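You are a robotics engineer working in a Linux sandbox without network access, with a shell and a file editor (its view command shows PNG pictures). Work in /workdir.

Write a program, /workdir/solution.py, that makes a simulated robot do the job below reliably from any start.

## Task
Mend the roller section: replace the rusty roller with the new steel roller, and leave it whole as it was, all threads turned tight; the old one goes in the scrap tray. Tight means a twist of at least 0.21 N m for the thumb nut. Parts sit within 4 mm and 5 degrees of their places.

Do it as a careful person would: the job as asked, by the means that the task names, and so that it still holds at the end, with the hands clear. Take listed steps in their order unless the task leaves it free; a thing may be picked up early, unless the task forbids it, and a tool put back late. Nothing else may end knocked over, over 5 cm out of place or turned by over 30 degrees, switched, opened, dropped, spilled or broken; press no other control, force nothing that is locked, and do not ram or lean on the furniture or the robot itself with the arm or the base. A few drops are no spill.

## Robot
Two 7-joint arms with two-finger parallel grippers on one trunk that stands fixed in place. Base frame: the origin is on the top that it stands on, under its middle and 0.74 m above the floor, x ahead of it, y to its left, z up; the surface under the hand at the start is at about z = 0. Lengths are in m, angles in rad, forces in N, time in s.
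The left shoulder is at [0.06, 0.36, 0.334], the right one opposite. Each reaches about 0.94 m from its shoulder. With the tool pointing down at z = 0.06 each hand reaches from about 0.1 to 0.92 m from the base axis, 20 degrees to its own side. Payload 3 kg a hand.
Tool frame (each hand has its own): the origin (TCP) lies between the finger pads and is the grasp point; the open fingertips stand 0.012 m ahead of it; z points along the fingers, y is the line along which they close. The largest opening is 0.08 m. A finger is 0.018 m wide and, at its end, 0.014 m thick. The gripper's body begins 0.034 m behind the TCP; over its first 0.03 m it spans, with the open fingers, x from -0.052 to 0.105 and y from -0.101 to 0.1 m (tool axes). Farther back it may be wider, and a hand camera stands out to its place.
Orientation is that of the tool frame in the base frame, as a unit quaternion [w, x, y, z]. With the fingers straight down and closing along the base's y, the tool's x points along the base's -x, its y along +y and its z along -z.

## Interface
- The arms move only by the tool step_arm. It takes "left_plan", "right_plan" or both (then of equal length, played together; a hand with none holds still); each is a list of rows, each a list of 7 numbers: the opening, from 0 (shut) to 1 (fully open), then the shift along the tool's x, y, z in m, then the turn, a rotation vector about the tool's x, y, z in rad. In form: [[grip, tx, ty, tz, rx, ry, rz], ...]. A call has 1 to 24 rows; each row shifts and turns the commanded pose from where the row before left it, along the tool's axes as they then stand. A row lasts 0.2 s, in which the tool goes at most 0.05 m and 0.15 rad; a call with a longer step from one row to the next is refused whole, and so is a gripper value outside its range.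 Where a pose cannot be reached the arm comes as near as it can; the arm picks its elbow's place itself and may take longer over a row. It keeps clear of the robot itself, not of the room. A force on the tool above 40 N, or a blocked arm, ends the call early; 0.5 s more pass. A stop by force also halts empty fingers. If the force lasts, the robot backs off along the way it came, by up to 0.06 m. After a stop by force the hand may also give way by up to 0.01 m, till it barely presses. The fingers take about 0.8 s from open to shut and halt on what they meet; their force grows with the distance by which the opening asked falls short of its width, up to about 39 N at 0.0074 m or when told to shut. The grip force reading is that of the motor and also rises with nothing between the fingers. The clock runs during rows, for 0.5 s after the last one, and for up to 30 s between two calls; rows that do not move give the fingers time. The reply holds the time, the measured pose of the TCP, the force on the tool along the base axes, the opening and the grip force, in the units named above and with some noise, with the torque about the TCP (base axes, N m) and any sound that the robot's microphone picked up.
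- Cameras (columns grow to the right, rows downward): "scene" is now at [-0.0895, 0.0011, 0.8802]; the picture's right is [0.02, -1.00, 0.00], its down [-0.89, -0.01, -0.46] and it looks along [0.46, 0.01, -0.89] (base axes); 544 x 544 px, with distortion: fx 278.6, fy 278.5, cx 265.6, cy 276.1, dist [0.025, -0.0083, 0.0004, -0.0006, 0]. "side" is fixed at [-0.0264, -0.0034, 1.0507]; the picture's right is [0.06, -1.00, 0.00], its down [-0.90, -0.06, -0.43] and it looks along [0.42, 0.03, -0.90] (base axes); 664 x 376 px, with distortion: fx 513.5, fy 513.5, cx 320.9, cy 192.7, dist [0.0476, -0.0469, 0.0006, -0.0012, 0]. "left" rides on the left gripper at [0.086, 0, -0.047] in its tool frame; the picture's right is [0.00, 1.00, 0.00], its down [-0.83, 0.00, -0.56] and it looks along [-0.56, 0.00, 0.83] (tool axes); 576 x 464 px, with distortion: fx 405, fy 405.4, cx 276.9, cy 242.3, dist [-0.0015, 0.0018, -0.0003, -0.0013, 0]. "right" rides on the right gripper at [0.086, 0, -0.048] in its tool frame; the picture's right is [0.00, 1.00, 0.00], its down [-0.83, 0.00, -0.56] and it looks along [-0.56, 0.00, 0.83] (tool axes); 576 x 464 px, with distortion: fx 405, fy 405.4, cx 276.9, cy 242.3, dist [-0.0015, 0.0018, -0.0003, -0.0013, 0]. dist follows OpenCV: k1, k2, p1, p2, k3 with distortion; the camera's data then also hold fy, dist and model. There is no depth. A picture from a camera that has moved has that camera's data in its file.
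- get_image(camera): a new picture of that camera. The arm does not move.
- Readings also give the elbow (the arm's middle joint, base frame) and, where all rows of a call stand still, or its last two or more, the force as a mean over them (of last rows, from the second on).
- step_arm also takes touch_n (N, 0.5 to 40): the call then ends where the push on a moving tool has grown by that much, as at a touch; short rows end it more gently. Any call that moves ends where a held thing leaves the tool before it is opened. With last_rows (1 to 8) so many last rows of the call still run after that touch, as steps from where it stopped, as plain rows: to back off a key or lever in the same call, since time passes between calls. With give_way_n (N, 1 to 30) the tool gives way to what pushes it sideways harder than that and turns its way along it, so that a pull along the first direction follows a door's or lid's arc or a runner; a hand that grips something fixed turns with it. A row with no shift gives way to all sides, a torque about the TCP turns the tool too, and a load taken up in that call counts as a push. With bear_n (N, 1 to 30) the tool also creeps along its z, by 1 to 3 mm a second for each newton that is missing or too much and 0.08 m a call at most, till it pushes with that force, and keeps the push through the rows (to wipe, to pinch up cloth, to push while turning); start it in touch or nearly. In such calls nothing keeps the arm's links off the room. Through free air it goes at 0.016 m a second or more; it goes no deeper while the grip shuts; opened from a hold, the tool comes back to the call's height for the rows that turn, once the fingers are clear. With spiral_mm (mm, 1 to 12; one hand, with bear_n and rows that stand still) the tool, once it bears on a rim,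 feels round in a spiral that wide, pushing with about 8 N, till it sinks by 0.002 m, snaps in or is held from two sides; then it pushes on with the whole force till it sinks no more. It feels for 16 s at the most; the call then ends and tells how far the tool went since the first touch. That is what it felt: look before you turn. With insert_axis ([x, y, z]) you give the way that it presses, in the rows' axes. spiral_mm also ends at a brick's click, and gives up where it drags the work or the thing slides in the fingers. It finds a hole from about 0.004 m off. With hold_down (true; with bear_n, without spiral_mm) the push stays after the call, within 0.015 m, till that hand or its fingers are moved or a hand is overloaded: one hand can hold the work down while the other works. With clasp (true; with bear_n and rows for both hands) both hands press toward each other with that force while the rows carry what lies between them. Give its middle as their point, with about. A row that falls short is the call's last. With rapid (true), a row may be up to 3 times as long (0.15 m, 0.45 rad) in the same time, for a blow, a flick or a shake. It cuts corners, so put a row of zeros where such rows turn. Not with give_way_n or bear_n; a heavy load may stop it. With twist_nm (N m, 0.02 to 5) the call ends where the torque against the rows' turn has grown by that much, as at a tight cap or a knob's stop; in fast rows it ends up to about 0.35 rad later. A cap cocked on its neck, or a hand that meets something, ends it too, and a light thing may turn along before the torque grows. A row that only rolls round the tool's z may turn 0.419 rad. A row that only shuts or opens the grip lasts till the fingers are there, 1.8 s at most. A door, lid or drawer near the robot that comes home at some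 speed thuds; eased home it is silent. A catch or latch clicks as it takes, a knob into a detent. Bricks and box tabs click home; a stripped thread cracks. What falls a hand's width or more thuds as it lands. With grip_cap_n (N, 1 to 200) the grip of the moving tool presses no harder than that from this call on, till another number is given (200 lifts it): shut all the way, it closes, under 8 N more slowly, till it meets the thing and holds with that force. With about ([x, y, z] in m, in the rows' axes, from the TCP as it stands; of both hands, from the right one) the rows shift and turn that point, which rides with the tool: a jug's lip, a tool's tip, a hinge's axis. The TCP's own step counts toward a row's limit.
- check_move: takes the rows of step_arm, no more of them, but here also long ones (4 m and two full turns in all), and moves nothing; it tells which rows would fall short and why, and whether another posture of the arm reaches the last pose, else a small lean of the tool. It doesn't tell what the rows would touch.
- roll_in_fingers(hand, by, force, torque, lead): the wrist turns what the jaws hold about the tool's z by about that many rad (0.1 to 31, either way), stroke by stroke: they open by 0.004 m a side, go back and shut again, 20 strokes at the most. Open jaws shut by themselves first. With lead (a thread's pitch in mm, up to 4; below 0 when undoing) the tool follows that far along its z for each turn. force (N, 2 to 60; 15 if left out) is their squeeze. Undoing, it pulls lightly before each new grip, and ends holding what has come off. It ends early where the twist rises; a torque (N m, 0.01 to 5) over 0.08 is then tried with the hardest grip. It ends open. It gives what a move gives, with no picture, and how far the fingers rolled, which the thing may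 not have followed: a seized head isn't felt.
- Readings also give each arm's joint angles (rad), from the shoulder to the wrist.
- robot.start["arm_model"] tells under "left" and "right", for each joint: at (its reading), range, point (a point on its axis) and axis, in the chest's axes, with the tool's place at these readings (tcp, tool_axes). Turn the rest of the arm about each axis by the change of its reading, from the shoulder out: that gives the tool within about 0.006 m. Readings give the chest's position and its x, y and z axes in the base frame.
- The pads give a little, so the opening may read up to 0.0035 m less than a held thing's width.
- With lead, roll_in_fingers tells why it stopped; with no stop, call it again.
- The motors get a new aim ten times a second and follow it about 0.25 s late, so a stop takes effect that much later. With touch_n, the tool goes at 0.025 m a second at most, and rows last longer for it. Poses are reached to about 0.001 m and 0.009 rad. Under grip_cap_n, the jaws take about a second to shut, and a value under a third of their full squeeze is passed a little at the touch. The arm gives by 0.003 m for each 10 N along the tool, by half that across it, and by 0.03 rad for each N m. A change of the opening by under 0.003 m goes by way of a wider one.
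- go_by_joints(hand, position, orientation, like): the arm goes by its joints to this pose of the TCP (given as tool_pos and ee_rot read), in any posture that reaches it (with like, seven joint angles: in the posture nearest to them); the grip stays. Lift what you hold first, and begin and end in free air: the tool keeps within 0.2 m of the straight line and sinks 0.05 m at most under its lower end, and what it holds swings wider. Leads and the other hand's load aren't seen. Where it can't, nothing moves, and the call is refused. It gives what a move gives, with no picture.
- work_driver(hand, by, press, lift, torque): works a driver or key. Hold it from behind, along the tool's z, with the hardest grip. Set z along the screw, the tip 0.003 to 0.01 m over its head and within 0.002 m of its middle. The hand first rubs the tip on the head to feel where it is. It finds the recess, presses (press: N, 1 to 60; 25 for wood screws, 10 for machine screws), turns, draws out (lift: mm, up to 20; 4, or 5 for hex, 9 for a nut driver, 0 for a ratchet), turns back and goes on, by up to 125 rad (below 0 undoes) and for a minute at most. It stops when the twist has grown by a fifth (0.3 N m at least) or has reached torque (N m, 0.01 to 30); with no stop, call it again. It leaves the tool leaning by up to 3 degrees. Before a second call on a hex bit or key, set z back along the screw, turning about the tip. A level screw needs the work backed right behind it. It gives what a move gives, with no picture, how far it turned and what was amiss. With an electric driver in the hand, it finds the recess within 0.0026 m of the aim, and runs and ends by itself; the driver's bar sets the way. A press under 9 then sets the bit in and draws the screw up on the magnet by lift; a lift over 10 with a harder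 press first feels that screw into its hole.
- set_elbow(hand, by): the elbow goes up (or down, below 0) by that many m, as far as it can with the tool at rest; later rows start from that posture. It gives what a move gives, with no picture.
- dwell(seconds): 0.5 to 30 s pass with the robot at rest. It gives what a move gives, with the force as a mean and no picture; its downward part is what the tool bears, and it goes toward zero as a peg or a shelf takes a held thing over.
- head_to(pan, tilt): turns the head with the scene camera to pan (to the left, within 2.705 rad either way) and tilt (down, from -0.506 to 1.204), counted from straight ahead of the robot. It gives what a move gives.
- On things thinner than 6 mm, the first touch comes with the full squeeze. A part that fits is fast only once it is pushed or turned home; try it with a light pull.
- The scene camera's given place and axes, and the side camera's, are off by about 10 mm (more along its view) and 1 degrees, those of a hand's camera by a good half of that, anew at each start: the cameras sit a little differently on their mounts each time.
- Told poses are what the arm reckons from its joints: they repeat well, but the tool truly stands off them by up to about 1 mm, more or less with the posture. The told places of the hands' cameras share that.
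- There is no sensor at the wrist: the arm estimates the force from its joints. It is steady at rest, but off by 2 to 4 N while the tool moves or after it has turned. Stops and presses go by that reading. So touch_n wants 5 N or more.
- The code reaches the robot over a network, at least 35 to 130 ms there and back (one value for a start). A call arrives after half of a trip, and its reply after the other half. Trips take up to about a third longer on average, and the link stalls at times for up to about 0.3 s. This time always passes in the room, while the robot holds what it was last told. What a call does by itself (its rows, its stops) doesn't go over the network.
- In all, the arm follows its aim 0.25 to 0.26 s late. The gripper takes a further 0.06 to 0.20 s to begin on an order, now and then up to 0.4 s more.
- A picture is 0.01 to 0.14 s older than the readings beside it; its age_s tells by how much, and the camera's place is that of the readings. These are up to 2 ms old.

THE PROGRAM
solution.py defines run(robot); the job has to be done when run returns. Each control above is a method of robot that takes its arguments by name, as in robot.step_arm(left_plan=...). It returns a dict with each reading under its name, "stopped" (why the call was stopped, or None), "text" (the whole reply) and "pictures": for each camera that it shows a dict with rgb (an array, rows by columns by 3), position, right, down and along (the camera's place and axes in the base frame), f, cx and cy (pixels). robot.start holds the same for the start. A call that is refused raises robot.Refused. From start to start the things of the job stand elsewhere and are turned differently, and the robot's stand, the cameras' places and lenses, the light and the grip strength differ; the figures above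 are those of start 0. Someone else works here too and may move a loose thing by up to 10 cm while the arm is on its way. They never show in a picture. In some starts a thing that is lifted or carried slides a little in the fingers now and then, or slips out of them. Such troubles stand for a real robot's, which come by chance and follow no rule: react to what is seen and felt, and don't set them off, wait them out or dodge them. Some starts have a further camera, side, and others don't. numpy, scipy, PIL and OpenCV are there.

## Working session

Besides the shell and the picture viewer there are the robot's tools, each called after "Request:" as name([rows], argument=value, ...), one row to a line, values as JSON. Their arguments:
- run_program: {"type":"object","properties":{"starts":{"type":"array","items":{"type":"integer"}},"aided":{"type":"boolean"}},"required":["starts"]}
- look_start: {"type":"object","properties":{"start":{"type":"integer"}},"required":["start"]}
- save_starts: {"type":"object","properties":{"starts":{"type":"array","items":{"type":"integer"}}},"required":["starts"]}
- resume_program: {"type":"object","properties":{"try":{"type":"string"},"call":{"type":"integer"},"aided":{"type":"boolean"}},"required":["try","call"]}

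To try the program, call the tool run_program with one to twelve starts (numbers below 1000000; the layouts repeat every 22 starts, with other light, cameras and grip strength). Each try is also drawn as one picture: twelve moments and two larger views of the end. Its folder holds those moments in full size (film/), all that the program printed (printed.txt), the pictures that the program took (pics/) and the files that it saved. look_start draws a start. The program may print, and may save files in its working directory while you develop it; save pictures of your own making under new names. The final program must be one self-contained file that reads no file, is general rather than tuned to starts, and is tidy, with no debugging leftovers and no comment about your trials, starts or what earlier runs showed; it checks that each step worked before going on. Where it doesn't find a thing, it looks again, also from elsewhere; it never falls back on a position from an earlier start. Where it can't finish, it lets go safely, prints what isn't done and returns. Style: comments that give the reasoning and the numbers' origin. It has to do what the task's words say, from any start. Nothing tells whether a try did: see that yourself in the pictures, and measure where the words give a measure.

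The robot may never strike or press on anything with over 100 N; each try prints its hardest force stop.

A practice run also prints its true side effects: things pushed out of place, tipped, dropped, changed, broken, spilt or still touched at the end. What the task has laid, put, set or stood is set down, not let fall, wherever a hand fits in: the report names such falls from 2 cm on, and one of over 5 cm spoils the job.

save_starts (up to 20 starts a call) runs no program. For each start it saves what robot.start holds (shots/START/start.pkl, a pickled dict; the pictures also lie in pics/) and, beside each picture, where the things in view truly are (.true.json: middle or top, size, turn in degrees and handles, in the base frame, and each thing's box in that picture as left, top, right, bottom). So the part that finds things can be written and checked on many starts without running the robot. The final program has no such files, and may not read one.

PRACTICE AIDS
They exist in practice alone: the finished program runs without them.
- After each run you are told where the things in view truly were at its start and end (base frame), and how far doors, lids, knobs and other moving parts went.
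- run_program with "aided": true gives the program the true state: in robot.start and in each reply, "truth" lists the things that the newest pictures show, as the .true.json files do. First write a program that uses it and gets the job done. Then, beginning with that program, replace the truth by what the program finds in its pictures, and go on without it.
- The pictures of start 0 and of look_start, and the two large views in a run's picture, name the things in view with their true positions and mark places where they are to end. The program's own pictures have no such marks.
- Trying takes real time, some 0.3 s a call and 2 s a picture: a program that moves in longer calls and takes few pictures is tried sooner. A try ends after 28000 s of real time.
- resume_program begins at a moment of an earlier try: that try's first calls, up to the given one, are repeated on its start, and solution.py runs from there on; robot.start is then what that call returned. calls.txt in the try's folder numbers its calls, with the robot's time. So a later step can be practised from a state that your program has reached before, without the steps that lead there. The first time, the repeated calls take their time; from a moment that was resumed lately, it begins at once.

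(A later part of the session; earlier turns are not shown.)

```bash
cd /workdir && sed -n 1,470p src/f_job.py
```

```text
# ======== The job

ALOFT = TALL + 0.04  # from here on the fingertips pass over everything
MARGIN = 0.04  # the room wanted round the hand, since the head camera places things to 2 cm only
# Points round the underside of the hand, in its own axes, as the other hand's camera shows it, less 3 mm in height:
# the gripper's body, the block on its front, the camera, and the camera's bracket.
HAND = np.vstack([box([0, y, 0.031], [0.042, 0, 0]) for y in np.linspace(-0.1, 0.1, 7)]
                 + [box([0.042, 0, 0.043], [0.022, 0.032, 0]), box([-0.097, 0, 0.047], [0.02, 0.03, 0])]
                 + [[-0.06, 0, 0.07]])
DETOURS = [np.zeros(3)] + [r * heading(a) for r in (0.06, 0.12, 0.2) for a in np.arange(8) * np.pi / 4]
# Looking at each of these places from aloft, a hand camera covers the bench.
SCAN = [level([x, y, 0], 0) for y in (0.45, 0.2, -0.05, -0.3, -0.5) for x in (0.22, 0.46)]
TIPS = np.array([0.009, 0.014, 0])  # how far the shut fingertips stand out from the hand's axis
LEAD = PITCH / (2 * np.pi)
STROKE = 2.4  # either way from the wrist's middle, which leaves 0.46 rad to its ends
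TRIES = 6


def hand_points(opening):
    """HAND, and points under the fingers' tips and knuckles and between them, too close for a tray's wall to pass."""
    across = np.linspace(-1, 1, 13)
    return np.vstack([HAND] + [[x, y * (opening / 2 + thick), z]
                               for thick, z in ((0.014, -0.012), (0.027, 0.02)) for x in (-0.01, 0.01) for y in across])


class Job:
    """What is known of the bench, and the steps of the work."""

    def __init__(self, robot):
        self.robot = robot
        self.arms = [Arm(robot, side) for side in ('left', 'right')]
        self.arm = None  # the one at work
        self.held = self.in_hand = None  # its load, and that load's pose in the hand's axes
        self.frame = Thing('frame', whole_frame_parts(), [RAIL[0], 2 * RAIL_V + RAIL[1], 2 * FRAME_TOP])
        self.tray = Thing('scrap tray', tray_parts(), TRAY)
        self.old, self.new = make_roller('rusty roller', 'red light'), make_roller('new roller', 'light red')
        self.nuts, self.keepers = [make_nut(stud) for stud in STUDS], [make_keeper(stud) for stud in STUDS]
        self.things = [self.frame, self.tray, self.old, self.new, *self.nuts, *self.keepers]
        self.idle = []  # the slots of the rollers that stay
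        self.bumps = []  # poses that the hand could not get down to
        self.low_clutter = self.tall_clutter = None  # the places of what else is on the bench

    # ---- Getting about

    def known(self, *but):
        return [thing for thing in self.things if thing.pose is not None and thing not in (self.held, *but)]

    def room(self, places, but=None):
        """How far, sideways, each place is from anything that reaches up to it."""
        # The rim of the low clutter is mostly shadow.
        gaps = [(self.low_clutter.query(places[..., :2])[0] + 0.015, 0.02),
                (self.tall_clutter.query(places[..., :2])[0], ALOFT + 0.02)]
        gaps += [gap for thing in self.known(but) for gap in thing.piece_gaps(places)]
        return np.min([np.where(places[..., 2] < top, gap, 1) for gap, top in gaps], axis=0)

    def sight(self, place, eye):
        """By how much the line of sight to a nut at that place clears what else is there."""
        return self.room(np.linspace(place[:3] + NUT_HEIGHT * UP, eye, 30)).min()

    def hand_room(self, poses):
        """The room round the hand at each pose, and round its load, which is given 8 mm to sag."""
        body = HAND
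        if self.held:
            underside = point(self.in_hand, self.held.spine()) - (self.held.size[2] / 2 + 0.008) * UP
            body = np.vstack([HAND, underside])
        return self.room(np.array([point(pose, body) for pose in poses])).min(axis=1)

    def room_along(self, way):
        return self.hand_room(np.linspace(way[:-1], way[1:], 9).reshape(-1, 6)).min()

    def risk(self, poses):
        """For each pose of the hand: how far it or its load comes within the margin, or out of easy reach."""
        return np.maximum(MARGIN - self.hand_room(poses), 0) + [0.2 * self.arm.awkward(pose) for pose in poses]

    def gate(self, pose):
        """A nut that slips over the frame may fall in under the rollers, so it comes and goes by the rail's outside."""
        if self.held not in self.nuts or self.frame.gap_to(pose[:3]) > 0:
            return pose
        u, v, _ = point(inverse(self.frame.pose), pose[:3])
        outside = np.sign(v) * (RAIL_V + 0.065)
        gates = point(self.frame.pose, [[u + along, outside, pose[2]] for along in (0, 0.06, -0.06)])
        return np.r_[min(gates, key=lambda gate: np.linalg.norm(self.arm.retreat(gate))), pose[3:]]

    def ways(self, goal):
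        """Up, across and down again, the shortest safe way first. A load stays low, in case it slips."""
        first, last, ways = self.gate(self.arm.pose), self.gate(goal), []
        usual = np.clip(max(first[2], last[2]), self.held.carry if self.held else CARRY, ALOFT)
        for z in (LOW, usual) if self.held else (usual, ALOFT):
            start, end = at_height(first, z), at_height(last, z)
            if z > CARRY + 0.05:
                start, end = self.arm.drawn_in(start), self.arm.drawn_in(end)
            for shift in DETOURS:
                via = moved((start + end) / 2, shift)
                poses = np.vstack([np.linspace(start, via, 7), np.linspace(via, end, 7)])
                risk = self.risk(poses) + 0.03 * (self.held in self.nuts) * (self.frame.gap_to(poses[:, :3]) < 0.02)
                if z > LOW or self.room_along([start, via, end]) > 0.02:
                    # Each centimetre that the margin lacks all along is worth a detour of 0.4 m.
                    cost = 40 * risk.mean() + apart(start, via) + apart(via, end) + 2 * z
                    ways.append((cost, [first, start, via, end, last, goal]))
        return [way for _, way in sorted(ways, key=first_of)]

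    def follow(self, plans):
        """Takes the hand to the first pose of one of the plans, and returns that plan's index.

        A plan lists poses that the arm must be able to pass. Earlier plans are preferred, unless they are riskier
        or lead to where the hand has met something before.
        """
        arm = self.arm
        plans = [[arm.wound(pose) for pose in plan] for plan in plans]
        bumped = [any(np.linalg.norm(wrap(pose - bump)) < 0.02 for pose in plan for bump in self.bumps)
                  for plan in plans]
        for k in np.argsort([0.001 * k + self.risk(plan).max() + bumped[k] for k, plan in enumerate(plans)]):
            for way in self.ways(plans[k][0])[:7:3]:
                if not arm.reaches(way + plans[k][1:]):
                    continue
                # A way that may graze something is felt along.
                if self.room_along(way) > 0.005:
                    arm.go(*way, step=0.025 if self.held else 0.04)
                elif any(arm.feel(pose, 10, step=0.005) for pose in way):
                    raise Trouble('the hand met something on its way')
                return k
        raise OutOfReach(f'the {arm.side} arm does not reach there')

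    def travel(self, plans):
        """Like follow, but a twisted arm with no load swings round overhead and comes in again from straight behind."""
        for _ in range(2):
            if plans and self.arm.twisted() and not self.held:
                self.arm.rise()
                self.arm.face(plans[0][0])
            chosen = self.follow(plans)
            if self.held or not self.arm.twisted():
                break
        return chosen

    def arms_for(self, *places):
        """Both arms, first the one that reaches these places more easily."""
        return sorted(self.arms, key=lambda arm: max(map(arm.strain, places)) + 0.004 * (arm is not self.arm))

    def serves(self, place):
        """True if the working arm is the better one for that place, which saves a change of arms."""
        return self.arms_for(place)[0] is self.arm

    def use(self, arm, toward=BENCH):
        """One arm works at a time, and the other stands back. An arm with a load stays."""
        if arm is not self.arm and not self.held:
            if self.arm:
                self.arm.rise()
                self.arm.stow()
                self.arm = None
            if arm:
                arm.swing(FOLDED)
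                arm.face(toward)
                self.arm = arm

    # ---- Finding things

    def look(self, at):
        """A picture from the working hand, in which all other known things may hide that one."""
        view = self.arm.look()
        if self.held:
            view.hidden_by.append((self.held.parts, compose(view.hand, self.in_hand)))
        view.hidden_by += [(thing.parts, thing.pose) for thing in self.known(at)]
        return view

    def overview(self):
        """A picture of the whole bench from the head, with both arms out of the way but for their shoulders."""
        self.use(None)
        self.robot.head_to(pan=0, tilt=1.1)
        shoulders = [Part(rings(arm.shoulder, 2, [(-0.05, 0.09), (0.03, 0.1)])) for arm in self.arms]
        picture = self.robot.get_image(camera='scene')['pictures']['scene']
        return View(picture, np.zeros(6), [(shoulders, np.zeros(6))])

    def look_down(self, thing, pose, z):
        """A picture with the pose in its middle, from that height, or from aloft if there is no room."""
        # Seen from its side, both ends of a roller are in the picture.
        yaws = self.arm.facing(pose, np.pi / 2 * (thing in (self.old, self.new))) + all_round(8)
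        if thing.round:
            # A nut can hide behind a rail or the tray's wall.
            yaws = sorted(self.arm.bearing(pose) + all_round(16),
                          key=lambda yaw: -min(self.sight(pose, pose[:3] + 0.15 * UP - 0.09 * heading(yaw)), 0.04))[:8]
        plans = []
        for height in sorted({max(z, CARRY), ALOFT}):
            # The camera sits 0.086 m behind and 0.047 m over the hand's point, and looks ahead by 6 in 10.
            ahead = 0.6 * (height - pose[2] + 0.047) - 0.086
            plans += [[self.arm.drawn_in(level(pose[:3] * FLAT - ahead * heading(yaw) + height * UP, yaw))]
                      for yaw in yaws]
        self.travel(plans)
        return self.look(thing)

    def mistaken(self, view, thing, pose):
        """True if the thing would be sunk or hidden there, or if a known part of much its shape shows there."""
        if thing in (self.frame, self.tray):
            return False
        others = [other.pose for other in self.known(thing, self.frame, self.tray) if other.round == thing.round]
        others += [compose(self.frame.pose, level([u, 0, AXLE_Z], np.pi / 2)) for u in self.idle if not thing.round]
        for other in others:
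            # One picture tells little of depth, so the pose slides along the line of sight to the other's height.
            along, across, _ = point(inverse(other), view.place_at(pose[:3], other[2]))
            alike = thing.round or abs(wrap(pose[5] - other[5], np.pi)) < 0.15
            if alike and abs(along) < thing.size[0] / 2 and abs(across) < 0.015:
                return True
        return self.sunk(thing, pose) or view.covered(point(pose, thing.spine()) + thing.size[2] / 2 * UP).mean() > 0.8

    def sunk(self, thing, pose):
        """True if it would be in the bench, or is too long to have fallen in under the rollers and would lie there."""
        if thing.handled and not thing.round and self.frame.gap_to(pose[:3]) == 0:
            # Only the empty bay takes it, with one end up.
            u, _, z = point(inverse(self.frame.pose), pose[:3])
            in_bay = abs(u - np.array(self.idle)).min() > 0.045 and abs(pose[4]) > 0.08
            return z + thing.size[2] / 2 < FRAME_TOP - 0.008 and not in_bay
        return pose[2] < self.on_bench(thing, pose)[2] - 0.005

    def matches(self, view, thing, middle, half, cell, count):
        """Poses about middle where the picture looks like the thing: (score, pose), best first."""
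        yaws = [0] if thing.round else np.arange(0, np.pi, 4 * cell / thing.size[0])
        found = search(view, thing.parts, middle, half, yaws, cell, count + 40)
        return [(score, pose) for score, pose in found if not self.mistaken(view, thing, pose)][:count]

    def measure(self, view, thing, guess):
        """How well the thing's outline fits near the guess, and its pose there. A nut may lie on its head."""
        tilt = 0.002 if thing in (self.frame, self.tray) else 0.03
        slack = thing.slack([0.01, 0.01, tilt / 3], tilt, 0.03)
        if on_edge(guess) or abs(guess[4]) > 0.08:
            slack *= [3, 3, 2, 5, 5, 10]
        guess = at_height(guess, max(guess[2], self.on_bench(thing, guess)[2]))
        if thing.round:
            guess[3:5] = guess[3] - wrap(guess[3], np.pi / 2), 0
        share, pose = refine(view, thing.parts, guess, slack)
        if on_edge(guess) and thing in self.keepers:
            # Its holes are then in the shade. Its body alone tells no height, and must not win over a good flat fit.
            share, pose = refine(view, thing.parts[:1], guess, slack * [1, 1, 0, 0, 0, 1])
            share -= 0.07
        elif self.sunk(thing, pose) and not thing.round:
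            # A reflection can pass for an edge, so that the thing seems thinner and farther. Hold its height at first.
            _, pose = refine(view, thing.parts, guess, slack * [1, 1, 0, 0, 0, 1])
            pose, _, share = fit([view], thing.parts, pose, slack, reaches=REACHES[4:])
        if thing.round and share < 0.9 and not (self.on_stud(thing, guess) or on_edge(guess)):
            other_way = np.r_[guess[:3], np.pi - guess[3], guess[4:]]
            share, pose = max((share, pose), refine(view, thing.parts, other_way, slack), key=first_of)
        if self.mistaken(view, thing, pose):
            return 0.0, pose
        # The leaflet's print has edges enough to fit much of any outline.
        return share - 0.15 * (self.tall_clutter.query(pose[:2])[0] < 0.005), pose

    def best_fit(self, view, thing, middle, half, cell):
        """The best fit about middle. What has been in the fingers may have fallen, and may lie in any way."""
        # It may lie on the bench, wedged between rollers or on the tray's rim, or on top of the frame.
        levels = thing.size[2] / 2 + np.array([0, 0.035, FRAME_TOP])
        heights = [middle[2]] + [z for z in levels if thing.handled and abs(z - middle[2]) > 0.015]
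        best, guesses = (0.0, None), []
        for z in heights:
            found = self.matches(view, thing, middle * FLAT + z * UP, half, cell, 5)
            best = max([best] + [self.measure(view, thing, guess) for _, guess in found], key=first_of)
            guesses += found
            if best[0] > 0.9:
                return best
        for _, guess in sorted(guesses, key=first_of, reverse=True)[:6 * thing.handled]:
            for z, roll, pitch, yaw in thing.tumbles():
                ends = point(guess, thing.spine()[::8])
                ends = view.place_at(ends, z - np.sin(pitch) * thing.spine()[::8, :1])
                x, y, _ = ends[1] - ends[0]
                share, pose = self.measure(view, thing, np.r_[ends.mean(axis=0), roll, pitch, yaw + np.arctan2(y, x)])
                # Among so many tries, one fits by chance more easily.
                best = max(best, (share - 0.05, pose), key=first_of)
            if best[0] > 0.85:
                break
        return best

    def on_bench(self, thing, place):
        return place[:3] * FLAT + (thing is not self.frame) * thing.size[2] / 2 * UP

    def head_matches(self, view, thing):
        """Where the head camera may be seeing the thing, best first. One of its pixels spans 3 mm of the bench."""
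        cell = 0.003 if thing.size[1] < 0.1 else 0.004
        found = self.matches(view, thing, self.on_bench(thing, BENCH), 0.6, cell, 150)
        if thing is self.new:
            # Steel shows little from afar, so it must also be grey and have bare bench round it.
            places, odd = not_bench(view)
            odd = cKDTree(places[odd][~view.covered(places[odd]), :2])
            ring = rings(np.zeros(3), 2, [(0, 1)]) * [0.17, 0.08, 0]
            found = [(score * (odd.query(point(pose, ring)[:, :2])[0] > 0.006).mean(), pose) for score, pose in found
                     if colour(view, point(pose, thing.spine(0.7)))[1] < 0.3 and self.frame.gap_to(pose[:3]) > 0.02]
        # Chance edges score up to about 0.27.
        return [pose for score, pose in sorted(found, key=first_of, reverse=True) if score > 0.28]

    def leads(self, thing):
        """Poses worth a close look. The search widens from where the thing was to the whole bench."""
        last = [] if thing.pose is None else [thing.pose]

        def places():
            yield from last
            if thing.round and thing.handled:
                # A nut that rolls away stops at a rail, which hides it from most sides.
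                sides = itertools.product((-0.075, 0.075), (-RAIL_V - 0.03, RAIL_V + 0.03), [0])
                beside = [compose(self.frame.pose, level(side, 0)) for side in sides]
                yield from sorted(beside, key=lambda place: apart(place, thing.pose))[:2]
            yield from self.head_matches(self.overview(), thing)[:3]
            yield from SCAN

        yield from last
        seen = []
        for place in places():
            if all(apart(place, other) > 0.06 for other in seen):
                seen.append(place)
                self.use(self.arms_for(place)[0], place)
                with contextlib.suppress(OutOfReach):
                    view = self.look_down(thing, place, ALOFT)
                    share, pose = self.best_fit(view, thing, self.on_bench(thing, place), 0.2, 0.003)
                    if share > 0.55:
                        yield pose

    def find(self, thing, arm=None):
        """Measures the thing's pose, from a close picture that has it near its middle."""
        for lead in self.leads(thing):
            self.use(arm or self.arms_for(lead)[0], lead)
            for _ in range(3):
                try:
                    view = self.look_down(thing, lead, lead[2] + 0.06 + 0.4 * thing.size[0])
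                except OutOfReach:
                    break
                share, pose = self.measure(view, thing, lead)
                if share < max(thing.good, 0.8):
                    share, pose = max((share, pose), self.best_fit(view, thing, lead[:3], 0.12, 0.002), key=first_of)
                if share > thing.good and apart(pose, lead) < 0.04:
                    return self.place(thing, pose)
                if share < 0.5:
                    break
                lead = pose
        raise Trouble(f'the {thing.name} was not found')

    def place(self, thing, pose):
        """Notes where the thing is. What lies in the frame or the tray has moved with it."""
        if thing.pose is not None and not thing.round and np.cos(pose[5] - thing.pose[5]) < 0:
            # Both ends look alike, so each is taken to point the way it did.
            pose = compose(pose, level(np.zeros(3), np.pi))
        if thing.pose is not None and thing in (self.frame, self.tray):
            for other in self.known(self.frame, self.tray):
                if thing.gap_to(other.pose[:3]) == 0:
                    other.pose = compose(pose, compose(inverse(thing.pose), other.pose))
        thing.pose = pose

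    def calibrate(self, arm):
        """Finds where the hand's camera truly sits, from pictures of the whole frame taken from all sides.

        Returns the pictures, or none if they do not show the frame.
        """
        self.use(arm, self.frame.pose)
        frame = level(self.frame.pose[:3], wrap(self.frame.pose[5], np.pi))
        views, far_side = [], -arm.sign * RAIL_V
        # The slack is what the robot's data give for its cameras, and for a level bench at z = 0.
        slack, mount_slack = [0.01, 0.01, 0.001, 0.002, 0.002, 0.03], [0.006] * 3 + [0.012] * 3
        # Opposite headings tell the camera's shift from the frame's, and two heights tell it from the camera's tilt.
        for u, v, z, yaw in ((-0.02, 0, ALOFT, 0), (0, 0.8, 0.19, -1.57), (0, 0.8, 0.17, -3.14), (0, 0.5, 0.2, 0.7),
                             (0, 1, 0.13, 0), (0, 1, CARRY, 0)):
            self.travel([[compose(frame, level([u, v * far_side, z], arm.sign * yaw + other))]
                         for other in (0, 0.5, -0.5)])
            views.append(arm.look())
            if len(views) == 1:
                frame = self.matches(views[0], self.frame, frame[:3], 0.14, 0.003, 1)[0][1]
                frame[5] = wrap(frame[5], np.pi)
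            frame, mount, share = fit(views, self.frame.parts, frame * [1, 1, 0, 0, 0, 1], slack,
                                      np.zeros(6), mount_slack)
            # The hand does not come down to what is not the frame.
            if share < self.frame.good and len(views) == 1:
                return []
            self.frame.pose = frame
        if share < self.frame.good:
            raise Trouble('the pictures of the frame do not agree')
        arm.mount = mount
        for view in views:
            view.set_mount(mount)
        return views

    def map_clutter(self, view):
        """What the head camera sees within 4 cm of a found thing is that thing, its shadow or its cradle.

        So is a patch of under 0.025 m2, the size of the empty cradle. Anything else may be as tall as the leaflet.
        """
        grid, odd = not_bench(view)
        places, tall = grid[odd], odd.copy()
        gaps = [thing.gap_to(view.place_at(places, z)) for thing in self.known() for z in (0, thing.top())]
        # The shoulders hide some bench. Their rims must not join a small patch to the arms' feet.
        gaps.append(cKDTree(places[view.covered(places)]).query(places)[0] + 0.015)
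        tall[odd] = np.min(gaps, axis=0) > 0.04
        tall = large_patches(tall, 0.025 / 0.005 ** 2)
        self.low_clutter, self.tall_clutter = cKDTree(grid[odd & ~tall, :2]), cKDTree(grid[tall, :2])

    def find_frame(self, view):
        """Has both hands look at the frame, and returns their pictures. view is the head camera's."""
        for place in self.head_matches(view, self.frame)[:3] + SCAN:
            self.frame.pose = place
            for thing in (self.tray, self.new):
                thing.pose = next(iter(self.head_matches(view, thing)), None)
            self.map_clutter(view)
            first, second = self.arms_for(place)
            with contextlib.suppress(OutOfReach):
                if (views := self.calibrate(first)) and (more := self.calibrate(second)):
                    return views + more
        raise Trouble('the frame was not found')

    def survey(self):
        """Finds the things, the free bench, the cameras' true places and the rusty roller's slot."""
        view = self.overview()
        views = self.find_frame(view)
        # The frame's place is now known to 1 mm, and shows how far the head camera is off.
        view.eye += (self.frame.pose - self.matches(view, self.frame, self.frame.pose[:3], 0.05, 0.003, 1)[0][1])[:3]
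        # Rust has a saturation of about 0.5, steel under 0.25.
        spines = [point(self.frame.pose, [[u, v, AXLE_Z + 0.01] for v in np.linspace(-0.08, 0.08, 17)]) for u in SLOTS]
        tints = np.nanmedian([[colour(view, spine)[1] for spine in spines] for view in views], axis=0)
        if not tints.max() > np.median(tints) + 0.15:
            raise Trouble('no roller looks rusty')
        slot = SLOTS[np.argmax(tints)]
        self.idle = [u for u in SLOTS if u != slot]
        self.old.seat = self.new.seat = level([slot, 0, AXLE_Z], np.pi / 2)
        for thing in (self.old, *self.keepers, *self.nuts):
            thing.pose = compose(self.frame.pose, thing.seat)
        # Nothing is taken apart before the new roller and the tray are known to be there.
        for thing in sorted((self.tray, self.new), key=lambda thing: thing.pose is None or not self.serves(thing.pose)):
            self.find(thing)
        self.map_clutter(view)
        self.frame.parts = bare_frame_parts(self.idle)

    # ---- Taking and setting down

    def on_stud(self, thing, pose):
        return (thing in self.nuts + self.keepers and pose[2] > thing.seat[2] - 0.005
                and apart(pose, point(self.frame.pose, STUDS)).min() < 0.01)

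    def gripping(self, thing):
        # The pads give, so the gap reads up to 3.5 mm under the width.
        return -0.004 < self.arm.gap - thing.size[1] < 0.002

    def check_grip(self, thing):
        if not self.gripping(thing):
            raise Trouble(f'the {thing.name} is not in the fingers')

    def grips(self, thing, holds, opening, shifts=np.zeros((1, 3)), goals=()):
        """The (hold, yaw) pairs that leave the hand room, also when it is shifted by each of the shifts. Best first."""
        arm = self.arm
        # With a single goal, what counts is the way the hand faces there.
        anchor = goals[0] if len(goals) == 1 else thing.pose
        yaws = thing.pose[5] + arm.facing(anchor) - anchor[5] + all_round(2)
        if thing.round:
            # Square to the frame, the hand comes closest to a rail.
            bearing = arm.bearing(thing.pose)
            yaws = bearing + wrap(self.frame.pose[5] - bearing, np.pi / 2) + all_round(24)
        grips = list(itertools.product(holds, yaws))
        if not thing.handled or self.on_stud(thing, thing.pose):
            return grips
        body = hand_points(opening)
        places = np.array([point(thing.hand_at(*grip), body) for grip in grips])
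        room = np.min([self.room(places + shift, but=thing).min(axis=1) for shift in shifts], axis=0).clip(0, 0.02)
        return [grips[k] for k in np.argsort(-room, kind='stable') if room[k] > 0.003]

    def approach(self, thing, grips, opening, goals=()):
        """Sets the hand on the thing, with a grip that lets the arm take it to one of the goals. Returns its pose."""
        arm = self.arm

        def plan(hold, yaw):
            hand = thing.hand_at(hold, yaw)
            relative = compose(level(np.zeros(3), 0 if thing.round else yaw - thing.pose[5]), hold)
            ends = sorted((compose(goal, relative) for goal in goals), key=arm.effort)[:1]
            across = [at_height(pose, CARRY) for end in ends for pose in (hand, end)]
            return [moved(hand, 0.035 * UP), hand, *across, *ends]

        arm.opening = opening
        hold, yaw = grips[self.travel([plan(*grip) for grip in grips])]
        # A last look, unless a rail is in the way: the thing may have been moved while the arm was on its way.
```

```bash
cd /workdir && sed -n 470,933p src/f_job.py
```

```text
        # A last look, unless a rail is in the way: the thing may have been moved while the arm was on its way.
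        view = self.look(thing)
        share, pose = self.measure(view, thing, thing.pose)
        # Shut fingers hide more of it, and need not meet it as exactly.
        good, leeway = (thing.good, 0.01) if opening else (0.6, 0.03)
        if thing.round and share < 0.8 and self.sight(thing.pose, view.eye) < 0.01:
            pose = thing.pose
        elif share < good or apart(pose, thing.pose) > leeway:
            raise Trouble(f'the {thing.name} is no longer where it was')
        if not thing.round:
            yaw += wrap(pose[5] - yaw, np.pi)
        # The jaws will set it square to them.
        square = [np.pi * overturned(pose), 0, yaw] if thing.round else [0, *pose[4:]]
        thing.pose = np.r_[pose[:2], max(pose[2], thing.size[2] / 2), square]
        goal = thing.hand_at(hold, yaw)
        arm.settle(moved(goal, 0.025 * UP))
        if arm.feel(goal, 9) and arm.pose[2] > goal[2] + (0.002 if opening else 0.006):
            self.bumps.append(goal)
            raise Trouble(f'the hand met something on its way to the {thing.name}')
        return goal

    def grasp(self, thing, holds, goals=()):
        goal = self.approach(thing, self.grips(thing, holds, thing.opening, goals=goals), thing.opening, goals)
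        self.arm.settle(goal)
        self.arm.jaws(0)
        thing.handled = True
        self.check_grip(thing)
        # The jaws have drawn it to their middle.
        self.in_hand = compose(inverse(goal), thing.pose) * [1, 0, 1, 1, 1, 1]

    def lift(self, thing):
        if thing.round and self.on_stud(thing, thing.pose):
            self.unscrew(thing)
        # 15 N is four times a roller's weight.
        start = self.arm.pose
        height = LOW if start[2] < 0.04 else max(thing.carry, start[2] + 0.004)
        if self.arm.feel(at_height(start, min(start[2] + 0.02, height)), 15, step=0.005):
            raise Trouble(f'the {thing.name} is stuck')
        self.held = thing
        # What lay aslope is brought level, or its low end would catch.
        slope = thing.pose[4] * np.cos(thing.pose[5] - start[5])
        self.arm.go(at_height(start, height) - [0, 0, 0, 0, slope, 0], step=0.01)
        self.check_grip(thing)

    def ways_out(self, thing):
        """Shifts that would topple a thing on edge, or take it to where it can be gripped. Best first."""
        pose = thing.pose
        spine, shifts = point(pose, thing.spine(not thing.round)), []
        if on_edge(pose):
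            # Toppled toward its collar, a nut lies right side up.
            shifts = [side * 0.025 * rotation(pose)[:, 2] * FLAT for side in (-1, 1)]
            return sorted(shifts, key=lambda shift: -min(*self.room(spine + shift, but=thing), 0.02))
        holds = thing.holds if thing.round else thing.spare_holds()
        for length in (0.03, 0.06, 0.1, 0.15, 0.2):
            for yaw in (self.frame.pose[5] if thing.round else pose[5]) + all_round(8):
                shift = length * heading(yaw)
                swept = self.room(np.linspace(spine, spine + shift, 12), but=thing).min(axis=1)
                if swept.min() > min(swept[0], thing.size[1] / 2) - 0.003:
                    # It may lag a little behind the fingers.
                    if self.grips(thing, holds, thing.opening, [shift, 0.7 * shift]):
                        shifts.append((length - 0.5 * min(swept[-1], 0.06), shift))
        return [shift for _, shift in sorted(shifts, key=first_of)]

    def drag(self, thing):
        """What the fingers cannot get round is drawn aside under their shut tips."""
        arm = self.arm
        # On the way it may slide off a nut or a keeper, and the hand with it.
        sink = np.clip(thing.pose[2] - thing.size[2] / 2, 0, NUT_HEIGHT) * (not on_edge(thing.pose)) + 0.002
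        for shift in self.ways_out(thing):
            if grips := self.grips(thing, thing.presses(), 0, np.linspace(0 * shift, shift, 12) - sink * UP):
                standing, way = thing.pose, shift / np.linalg.norm(shift)
                goal = self.approach(thing, grips, 0)
                if on_edge(standing):
                    # Pressed on all its top it may only slide. With the tips on its brink, a quarter of its height
                    # wide, it topples if the bench's friction is over a quarter.
                    brink = (thing.parts[0].corners @ rotation(standing).T @ way).max()
                    arm.shift(way * (brink - thing.size[1] / 4 + abs(way @ rotation(goal)) @ TIPS))
                still = [[0] * 7] * 3
                # With 8 N the pads hold a part better than the bench does.
                arm.play(still, bear_n=8)
                arm.play(arm.rows([moved(arm.pose, shift)], 0.004, 0.1) + still, bear_n=8, touch_n=20)
                thing.pose = moved(thing.pose, (arm.pose - goal)[:3] * FLAT)
                return arm.go(moved(arm.pose, 0.04 * UP), step=0.01)
        raise OutOfReach(f'there is no way out for the {thing.name}')

    def pick_up(self, thing, goals):
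        """Lifts the thing, or else brings it to where it can be lifted."""
        for arm in self.arms_for(thing.pose, *goals):
            before = thing.pose
            self.find(thing, arm)
            if self.frame.gap_to(before[:3]) == 0 and apart(before, thing.pose) > 0.005:
                # It may have moved with the frame.
                thing.pose = before
                self.find(self.frame, arm)
                self.find(thing, arm)
            self.use(arm, thing.pose)
            tries = [(thing.holds, goals)] + [(thing.spare_holds(), ())] * thing.handled
            if thing.round and self.on_stud(thing, thing.pose):
                tries = [([thing.hold(0)], goals)]
            for holds, ends in [] if on_edge(thing.pose) else tries:
                with contextlib.suppress(OutOfReach):
                    self.grasp(thing, holds, ends)
                    return self.lift(thing)
            if thing is self.new:
                with contextlib.suppress(OutOfReach):
                    return self.draw_out(thing)
            if thing.handled and not self.on_stud(thing, thing.pose):
                with contextlib.suppress(OutOfReach):
                    return self.drag(thing)
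        raise Trouble(f'neither arm reaches the {thing.name}')

    def fetch(self, thing, goals=()):
        """Ends with the thing right side up in an upright hand, in its usual hold, and lifted clear."""
        for _ in range(4):
            if self.held is not thing:
                self.pick_up(thing, goals)
            if not self.held:
                continue
            # What is held in one of its spare holds is laid in the open and taken anew.
            leaning = abs(self.in_hand[4]) > (0.06 if thing.round else 0.25)
            if leaning or abs(self.in_hand[0] + thing.holds[0][0]) > 0.022:
                self.park()
            elif overturned(self.in_hand):
                self.turn_over(thing)
                self.park()
            else:
                return
        raise Trouble(f'the {thing.name} cannot be brought into the hand')

    def draw_out(self, roller):
        """Where the hand reaches only an end of the roller, it slides the roller that way and lets go."""
        self.grasp(roller, [roller.hold(along) for along in (-0.065, -0.08, -0.09)])
        shift = (0.04 - self.in_hand[0]) * heading(self.arm.pose[5])
        self.arm.go(moved(self.arm.pose, shift + 0.001 * UP), step=0.004)
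        roller.pose = moved(roller.pose, shift)
        self.let_go(roller)

    def turn_over(self, nut):
        """A nut that fell on its head is passed to the other hand, which takes it from the far side."""
        giver, taker = sorted(self.arms, key=lambda arm: arm is not self.arm)
        giver.rise()
        try:
            giver.swing(FACING)
            self.check_grip(nut)
            self.check_hold()
            # The two pairs of fingers cross at a right angle.
            taker.swing(FOLDED)
            taker.swing(FACING - np.r_[np.zeros(6), np.pi / 2])
            taker.jaws(nut.opening + 0.004)
            for back in (0.04, 0.04, 0, 0):
                taker.shift(point(giver.pose, self.in_hand[:3] - (nut.above + back) * UP) - taker.pose[:3])
            taker.jaws(0)
            if taker.gap > nut.size[1] - 0.004:
                self.arm, self.in_hand = taker, inverse(nut.hold(0))
        finally:
            free = giver if self.arm is taker else taker
            free.jaws(nut.opening + 0.004)
            free.shift(0.08 * rotation(free.pose)[:, 2])
            free.stow()
            self.arm.face(BENCH)
        self.check_grip(nut)

    def check_hold(self):
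        """Measures how the thing sits in the fingers, for it may have slid or drooped. False if that does not show."""
        thing, view = self.held, self.arm.look()
        view = view.within(view.hand)
        slack = thing.slack([0.005, 0.0005, 0.002], 0.03, 0.003) * [1, 1, 1, 0.1, 1, 1]
        best = 0.0, self.in_hand
        slides = [(0, 0), (0.005, 0), (-0.005, 0), (0.012, 0), (-0.012, 0)]
        for shift, droop in slides + [(0, droop) for droop in (0.1, -0.1, 0.2, 0.3) if not thing.round]:
            share, pose = refine(view, thing.parts, compose(np.r_[shift, 0, 0, 0, droop, 0], self.in_hand), slack)
            # Of two fits that are about as good, the one with the smaller slide is the likelier.
            best = max(best, (share - 8 * abs(pose[0] - self.in_hand[0]), pose), key=first_of)
            if share > 0.85:
                break
        if seen := best[0] > thing.good - 0.05:
            self.in_hand = best[1]
        return seen

    def hand_for(self, pose):
        return compose(pose, inverse(self.in_hand))

    def arrive(self, holder, seats):
        """Brings the load to one of these poses in the frame or the tray, but not yet down. Returns the hand's goal.

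        Just short of it, one picture tells how the load sits and another whether the holder has been moved.
        """
        back, inward = self.held.peek

        def plan(seat):
            hand = self.hand_for(compose(holder.pose, seat))
            aside = inward / RAIL_V * (holder.pose[:3] - hand[:3]) - back * heading(hand[5])
            over = at_height(hand, self.held.carry)
            return [moved(over, aside * FLAT + 0.01 * any(aside) * UP), over, hand]

        for found_anew in (False, True):
            seat = seats[self.travel([plan(seat) for seat in seats])]
            self.check_grip(self.held)
            if not self.check_hold():
                raise Trouble(f'the {self.held.name} sits badly in the fingers')
            share, pose = self.measure(self.look(holder), holder, holder.pose)
            if share > holder.good:
                self.place(holder, pose)
            if share > holder.good or found_anew:
                break
            self.find(holder)
        self.arm.go(plan(seat)[1])
        return plan(seat)[2]

    def let_go(self, thing):
        self.held = None
        self.arm.jaws(thing.opening)
        self.arm.go(moved(self.arm.pose, 0.03 * UP), step=0.01)

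    def release(self):
        """The last resort: the load is set down on whatever lies under it."""
        self.arm.feel(at_height(self.arm.pose, 0), 6, step=0.002)
        self.held.pose = compose(self.arm.pose, self.in_hand)
        self.let_go(self.held)

    def set_down(self, hand):
        """Lowers the load till it stands, with the hand at about that pose, and lets go."""
        thing, arm = self.held, self.arm
        arm.feel(moved(hand, 0.012 * UP), 9, step=0.005)
        if arm.pose[2] > hand[2] + 0.016:
            self.bumps.append(hand)
            raise Trouble(f'something is in the way of the {thing.name}')
        if not arm.feel(moved(hand, -0.012 * UP), 6, step=0.002) and arm.pose[2] > hand[2] + 0.003:
            raise Trouble(f'the {thing.name} did not touch down')
        thing.pose = compose(arm.pose, self.in_hand)
        self.let_go(thing)

    def free_spots(self, thing):
        """Poses on the bench near the hand, with room for the thing and for the hand."""
        arm = self.arm
        # Nearer than 0.16 m, the hand would be between the robot's own feet.
        x, y = np.mgrid[0.16:0.7:0.015, -0.7:0.7:0.015].reshape(2, -1)
        places = np.c_[x, y, 0 * x]
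        places = places[(arm.strain(places) < 0.025) & (self.room(places) > 0.025)]
        places = places[np.minimum(self.frame.gap_to(places), self.tray.gap_to(places)) > 0]
        for bump in self.bumps:
            places = places[apart(places, bump) > 0.08]
        here = self.gate(arm.pose)[:3]
        across = (self.frame.gap_to(np.linspace(here, places, 20)) == 0).mean(axis=0)
        # The arm that will take the thing on to its goal must reach it too.
        goal = self.tray.pose if thing is self.old else compose(self.frame.pose, thing.seat)
        onward = self.arms_for(goal)[0].strain(places)
        strain = arm.strain(places) + onward + 5 * np.maximum(onward - 0.025, 0)
        distance = apart(places, here) + across * (4 if thing.round else 0.5) + 4 * strain

        def crowding(places, points, wanted):
            lack = np.maximum(wanted - self.room(places[:, None] + points).min(axis=1), 0)
            return 15 * lack + 1500 * lack ** 2

        spots, yaw = [], compose(arm.pose, self.in_hand)[5]
        for angle in all_round(16):
            spot = np.r_[0, 0, thing.size[2] / 2, np.pi * overturned(self.in_hand), 0, yaw + angle]
            # The open fingers' knuckles stand out 47 mm to each side.
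            cost = distance + 0.02 * abs(angle) + crowding(places, point(spot, thing.spine()) * FLAT, 0.055)
            best = np.argsort(cost)[:400]
            cost = cost[best] + crowding(places[best], point(self.hand_for(spot), HAND), MARGIN)
            spots += [(cost[k], moved(spot, places[best[k]])) for k in np.argsort(cost)[:7:6]]
        return [spot for _, spot in sorted(spots, key=first_of)][:12]

    def park(self):
        """Lays the load on the free bench."""
        hands = [self.hand_for(spot) for spot in self.free_spots(self.held)]
        self.set_down(hands[self.travel([[at_height(hand, self.held.carry), hand] for hand in hands])])

    def seat(self, thing):
        """Lowers the held thing onto its place in the frame, and keeps hold of it."""
        arm = self.arm
        # A nut is set on with the wrist wound back, ready for a long first stroke.
        best = arm.easy_yaw(self.frame.pose) + 1.5 if thing.round else arm.bearing(self.frame.pose)
        seats = thing.seats()
        seats.sort(key=lambda seat: abs(wrap(self.hand_for(compose(self.frame.pose, seat))[5] - best)))
        hand = self.arrive(self.frame, seats)
        # So far over its place, a keeper or a nut meets the stud's end, and a roller's body would meet a rail.
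        rim = RAIL[2] + ROLLER_RADIUS - AXLE_Z if thing is self.new else STUD_TOP + thing.size[2] / 2 - thing.seat[2]
        arm.settle(moved(hand, (rim + 0.003) * UP))
        if not arm.feel(moved(hand, -0.012 * UP), 6, step=0.002):
            raise Trouble(f'the {thing.name} did not touch down')
        # What stops on the pins' tips or in the slots' mouths, 11 mm up, slides home when it is let go.
        highest = hand[2] + min(rim - 0.003, 0.014)
        if arm.pose[2] > highest:
            arm.play([[0] * 7] * 4, bear_n=8, spiral_mm=4)
        if arm.pose[2] > highest:
            raise Trouble(f'the {thing.name} does not go in')
        self.check_grip(thing)
        thing.pose = compose(arm.pose, self.in_hand)

    def confirm(self, thing):
        """Looks whether the thing sits in its place.

        The task allows 4 mm, and a picture is good to 1 mm. A nut that is a turn short of its seat is not tight.
        """
        self.find(thing, self.arm)
        off = compose(inverse(compose(self.frame.pose, thing.seat)), thing.pose)
        if np.hypot(*off[:2]) > 0.003 or off[2] + abs(off[4]) * thing.size[0] / 4 > (PITCH if thing.round else 0.003):
            raise Trouble(f'the {thing.name} does not sit in its place')

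    # ---- The threads

    def regrip(self, axis, z, yaw):
        """Opens the jaws to 6 mm from the nut on each side, winds the wrist to that yaw, and centres the hand."""
        self.arm.spin(0.042, yaw)
        self.arm.go(level(axis * FLAT + z * UP, yaw))

    def unscrew(self, nut):
        """Turns the gripped nut, stroke by stroke, till it comes off in the fingers."""
        arm, axis = self.arm, nut.pose[:3]
        easy, first, turned = arm.easy_yaw(axis), nut.pose[2] + nut.above, 0
        # A nut that stands high has been turned before, or has slipped back onto its stud, and may be off already.
        needed = THREAD + 2 if nut.pose[2] < NUT_Z + 0.002 else 0
        # Nine strokes take it off; four more allow for slip. A light pull tells when it is free.
        for _ in range(13):
            if turned >= needed and not arm.feel(moved(arm.pose, 0.008 * UP), 7, step=0.002):
                return
            # A nut that is off rests on the thread's end.
            self.regrip(axis, min(first + LEAD * turned, STUD_TOP + 0.002 + nut.above), easy - STROKE)
            arm.spin(0, easy + STROKE, LEAD * 2 * STROKE)
            self.check_grip(nut)
            turned += 2 * STROKE
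        raise Trouble('the nut does not come off')

    def screw_on(self, nut):
        """Turns the held nut, which rests on the thread's end, till it is tight."""
        arm, turned = self.arm, 1.5
        # The first stroke, about the nut's own axis, starts the thread before the fingers let go.
        angles = np.linspace(0, turned, 12)
        arm.go(*(self.hand_for(nut.pose - [0, 0, 0.0003 + LEAD * angle, 0, 0, angle]) for angle in angles))
        self.held, nut.pose = None, compose(self.frame.pose, nut.seat)
        tight = False
        for _ in range(10):
            to_go = max(THREAD - turned, 0)
            self.regrip(nut.pose[:3], nut.pose[2] + nut.above + LEAD * to_go, arm.pose[5])
            rolled, stopped = arm.tighten(min(to_go + 3, 31))
            # The twist is only an estimate, so a stop must come near the thread's end, and is tried once more.
            if tight:
                return
            turned += rolled
            tight = stopped and turned > THREAD - 2.5
        raise Trouble('the nut does not get tight')

    # ---- The steps

    def lies_aside(self, thing):
        places = point(thing.pose, thing.spine())
        clear = all(holder.gap_to(places).min() > 0 for holder in (self.frame, self.tray))
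        return clear and thing.pose[2] < thing.size[2]

    def stranded(self, thing):
        """True if the arm that can take it from where it lies would seat it too near its shoulder, and might jam."""
        seat = compose(self.frame.pose, thing.seat)
        return apart(seat, self.arms_for(thing.pose, seat)[0].shoulder) + abs(thing.holds[0][0]) < NEAREST

    def lay_aside(self, thing):
        """Ends with the thing on the free bench, ready to be put on."""
        if thing.handled and not self.held:
            self.find(thing)
        if self.held or not self.lies_aside(thing) or self.stranded(thing):
            self.fetch(thing)
            if thing in self.keepers:
                self.check_hold()
            self.park()
            self.find(thing, self.arm)
        if not self.lies_aside(thing):
            raise Trouble(f'the {thing.name} does not lie on the free bench')

    def scrap(self, roller):
        # The tray's floor is 4 mm thick, and it is 25 mm longer than the roller at each end.
        # The hand may lean to get there. At a pitch of 0.1 rad, the roller's middle is 1 cm up when its end touches.
        spots = [np.r_[along, 0, 0.004, roll, pitch, yaw] for along, roll, pitch, yaw
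                 in itertools.product((0, -0.012, 0.012), (0, 0.12, -0.12, 0.25, -0.25), (0, 0.1, -0.1), (0, np.pi))]
        self.fetch(roller, [compose(self.tray.pose, spot) for spot in spots])
        spots.sort(key=lambda spot: self.arm.effort(self.hand_for(compose(self.tray.pose, spot))) + 0.3 * abs(spot[0]))
        self.set_down(self.arrive(self.tray, spots[:30]))
        self.find(roller, self.arm)
        if self.tray.gap_to(point(roller.pose, roller.spine())).max() > 0 or roller.pose[2] > 0.03:
            raise Trouble('the rusty roller does not lie in the tray')

    def put_on(self, thing):
        self.fetch(thing, [compose(self.frame.pose, seat) for seat in thing.seats()])
        self.seat(thing)
        if thing in self.nuts:
            self.screw_on(thing)
        self.let_go(thing)
        self.confirm(thing)

    def recover(self, afresh):
        """After trouble: notes a lost load and lifts the hand clear. Afresh, it begins with a new grip and posture."""
        arm = self.arm
        if arm is None:
            return
        if self.held and not self.gripping(self.held):
            lost = compose(arm.pose, self.in_hand)
            # What slipped as it was lifted has fallen back to where it was.
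            if apart(lost, self.held.pose) > 0.01:
                self.held.pose = level(self.on_bench(self.held, lost), lost[5])
            self.held = None
        if not self.held:
            arm.jaws(min(arm.gap + 0.012, 0.054))
        arm.shift(max(CARRY - arm.pose[2], 0) * UP + arm.retreat(arm.pose))
        # An arm that has not got there is jammed. It comes free by its joints, for which the hand must be empty.
        jammed = arm.pose[2] < CARRY - 0.02
        if jammed and self.held:
            self.release()
        if afresh or jammed or arm.twisted():
            if self.held:
                self.park()
            self.use(None)

    def attempt(self, step, *things):
        """Repeats the step till it works. False if it never does."""
        for count in range(TRIES + 1):
            try:
                if count:
                    self.recover(afresh=count % 2 == 0)
                if count < TRIES:
                    step(*things)
                    return True
            except (Trouble, self.robot.Refused) as trouble:
                print(f'Trouble: {trouble}.')
        return False

    def steps(self):
        """The new roller is seen to first, while the bench that both arms reach is still free.

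        Of two like things, the one that the working arm serves comes first.
        """
        for step, things in ((self.lay_aside, [self.new]), (self.lay_aside, self.nuts), (self.lay_aside, self.keepers),
                             (self.scrap, [self.old]),
                             (self.put_on, [self.new]), (self.put_on, self.keepers), (self.put_on, self.nuts)):
            for thing in sorted(things, key=lambda thing: not self.serves(point(self.frame.pose, thing.seat[:3]))):
                yield step, thing

    def stand_back(self):
        """Both arms leave the bench. A load that no free spot could be found for is set down where it is."""
        if self.held:
            self.release()
        for arm in self.arms:
            # A stowed hand is behind the robot.
            if arm.pose[0] > 0:
                arm.rise()
                arm.stow()
        self.arm = None

    def work(self):
        if self.attempt(self.stand_back) and self.attempt(self.survey):
            steps = self.steps()
            for step, thing in steps:
                if not self.attempt(step, thing):
                    left = [f'{step.__name__.replace("_", " ")} the {thing.name}'
                            for step, thing in [(step, thing), *steps]]
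                    print(f'Not done: {", ".join(left)}.')
                    break
        else:
            print('Not done: the whole job. Nothing has been taken apart.')
        if not self.attempt(self.stand_back):
            print('Not done: taking the hands clear.')


def run(robot):
    Job(robot).work()
```

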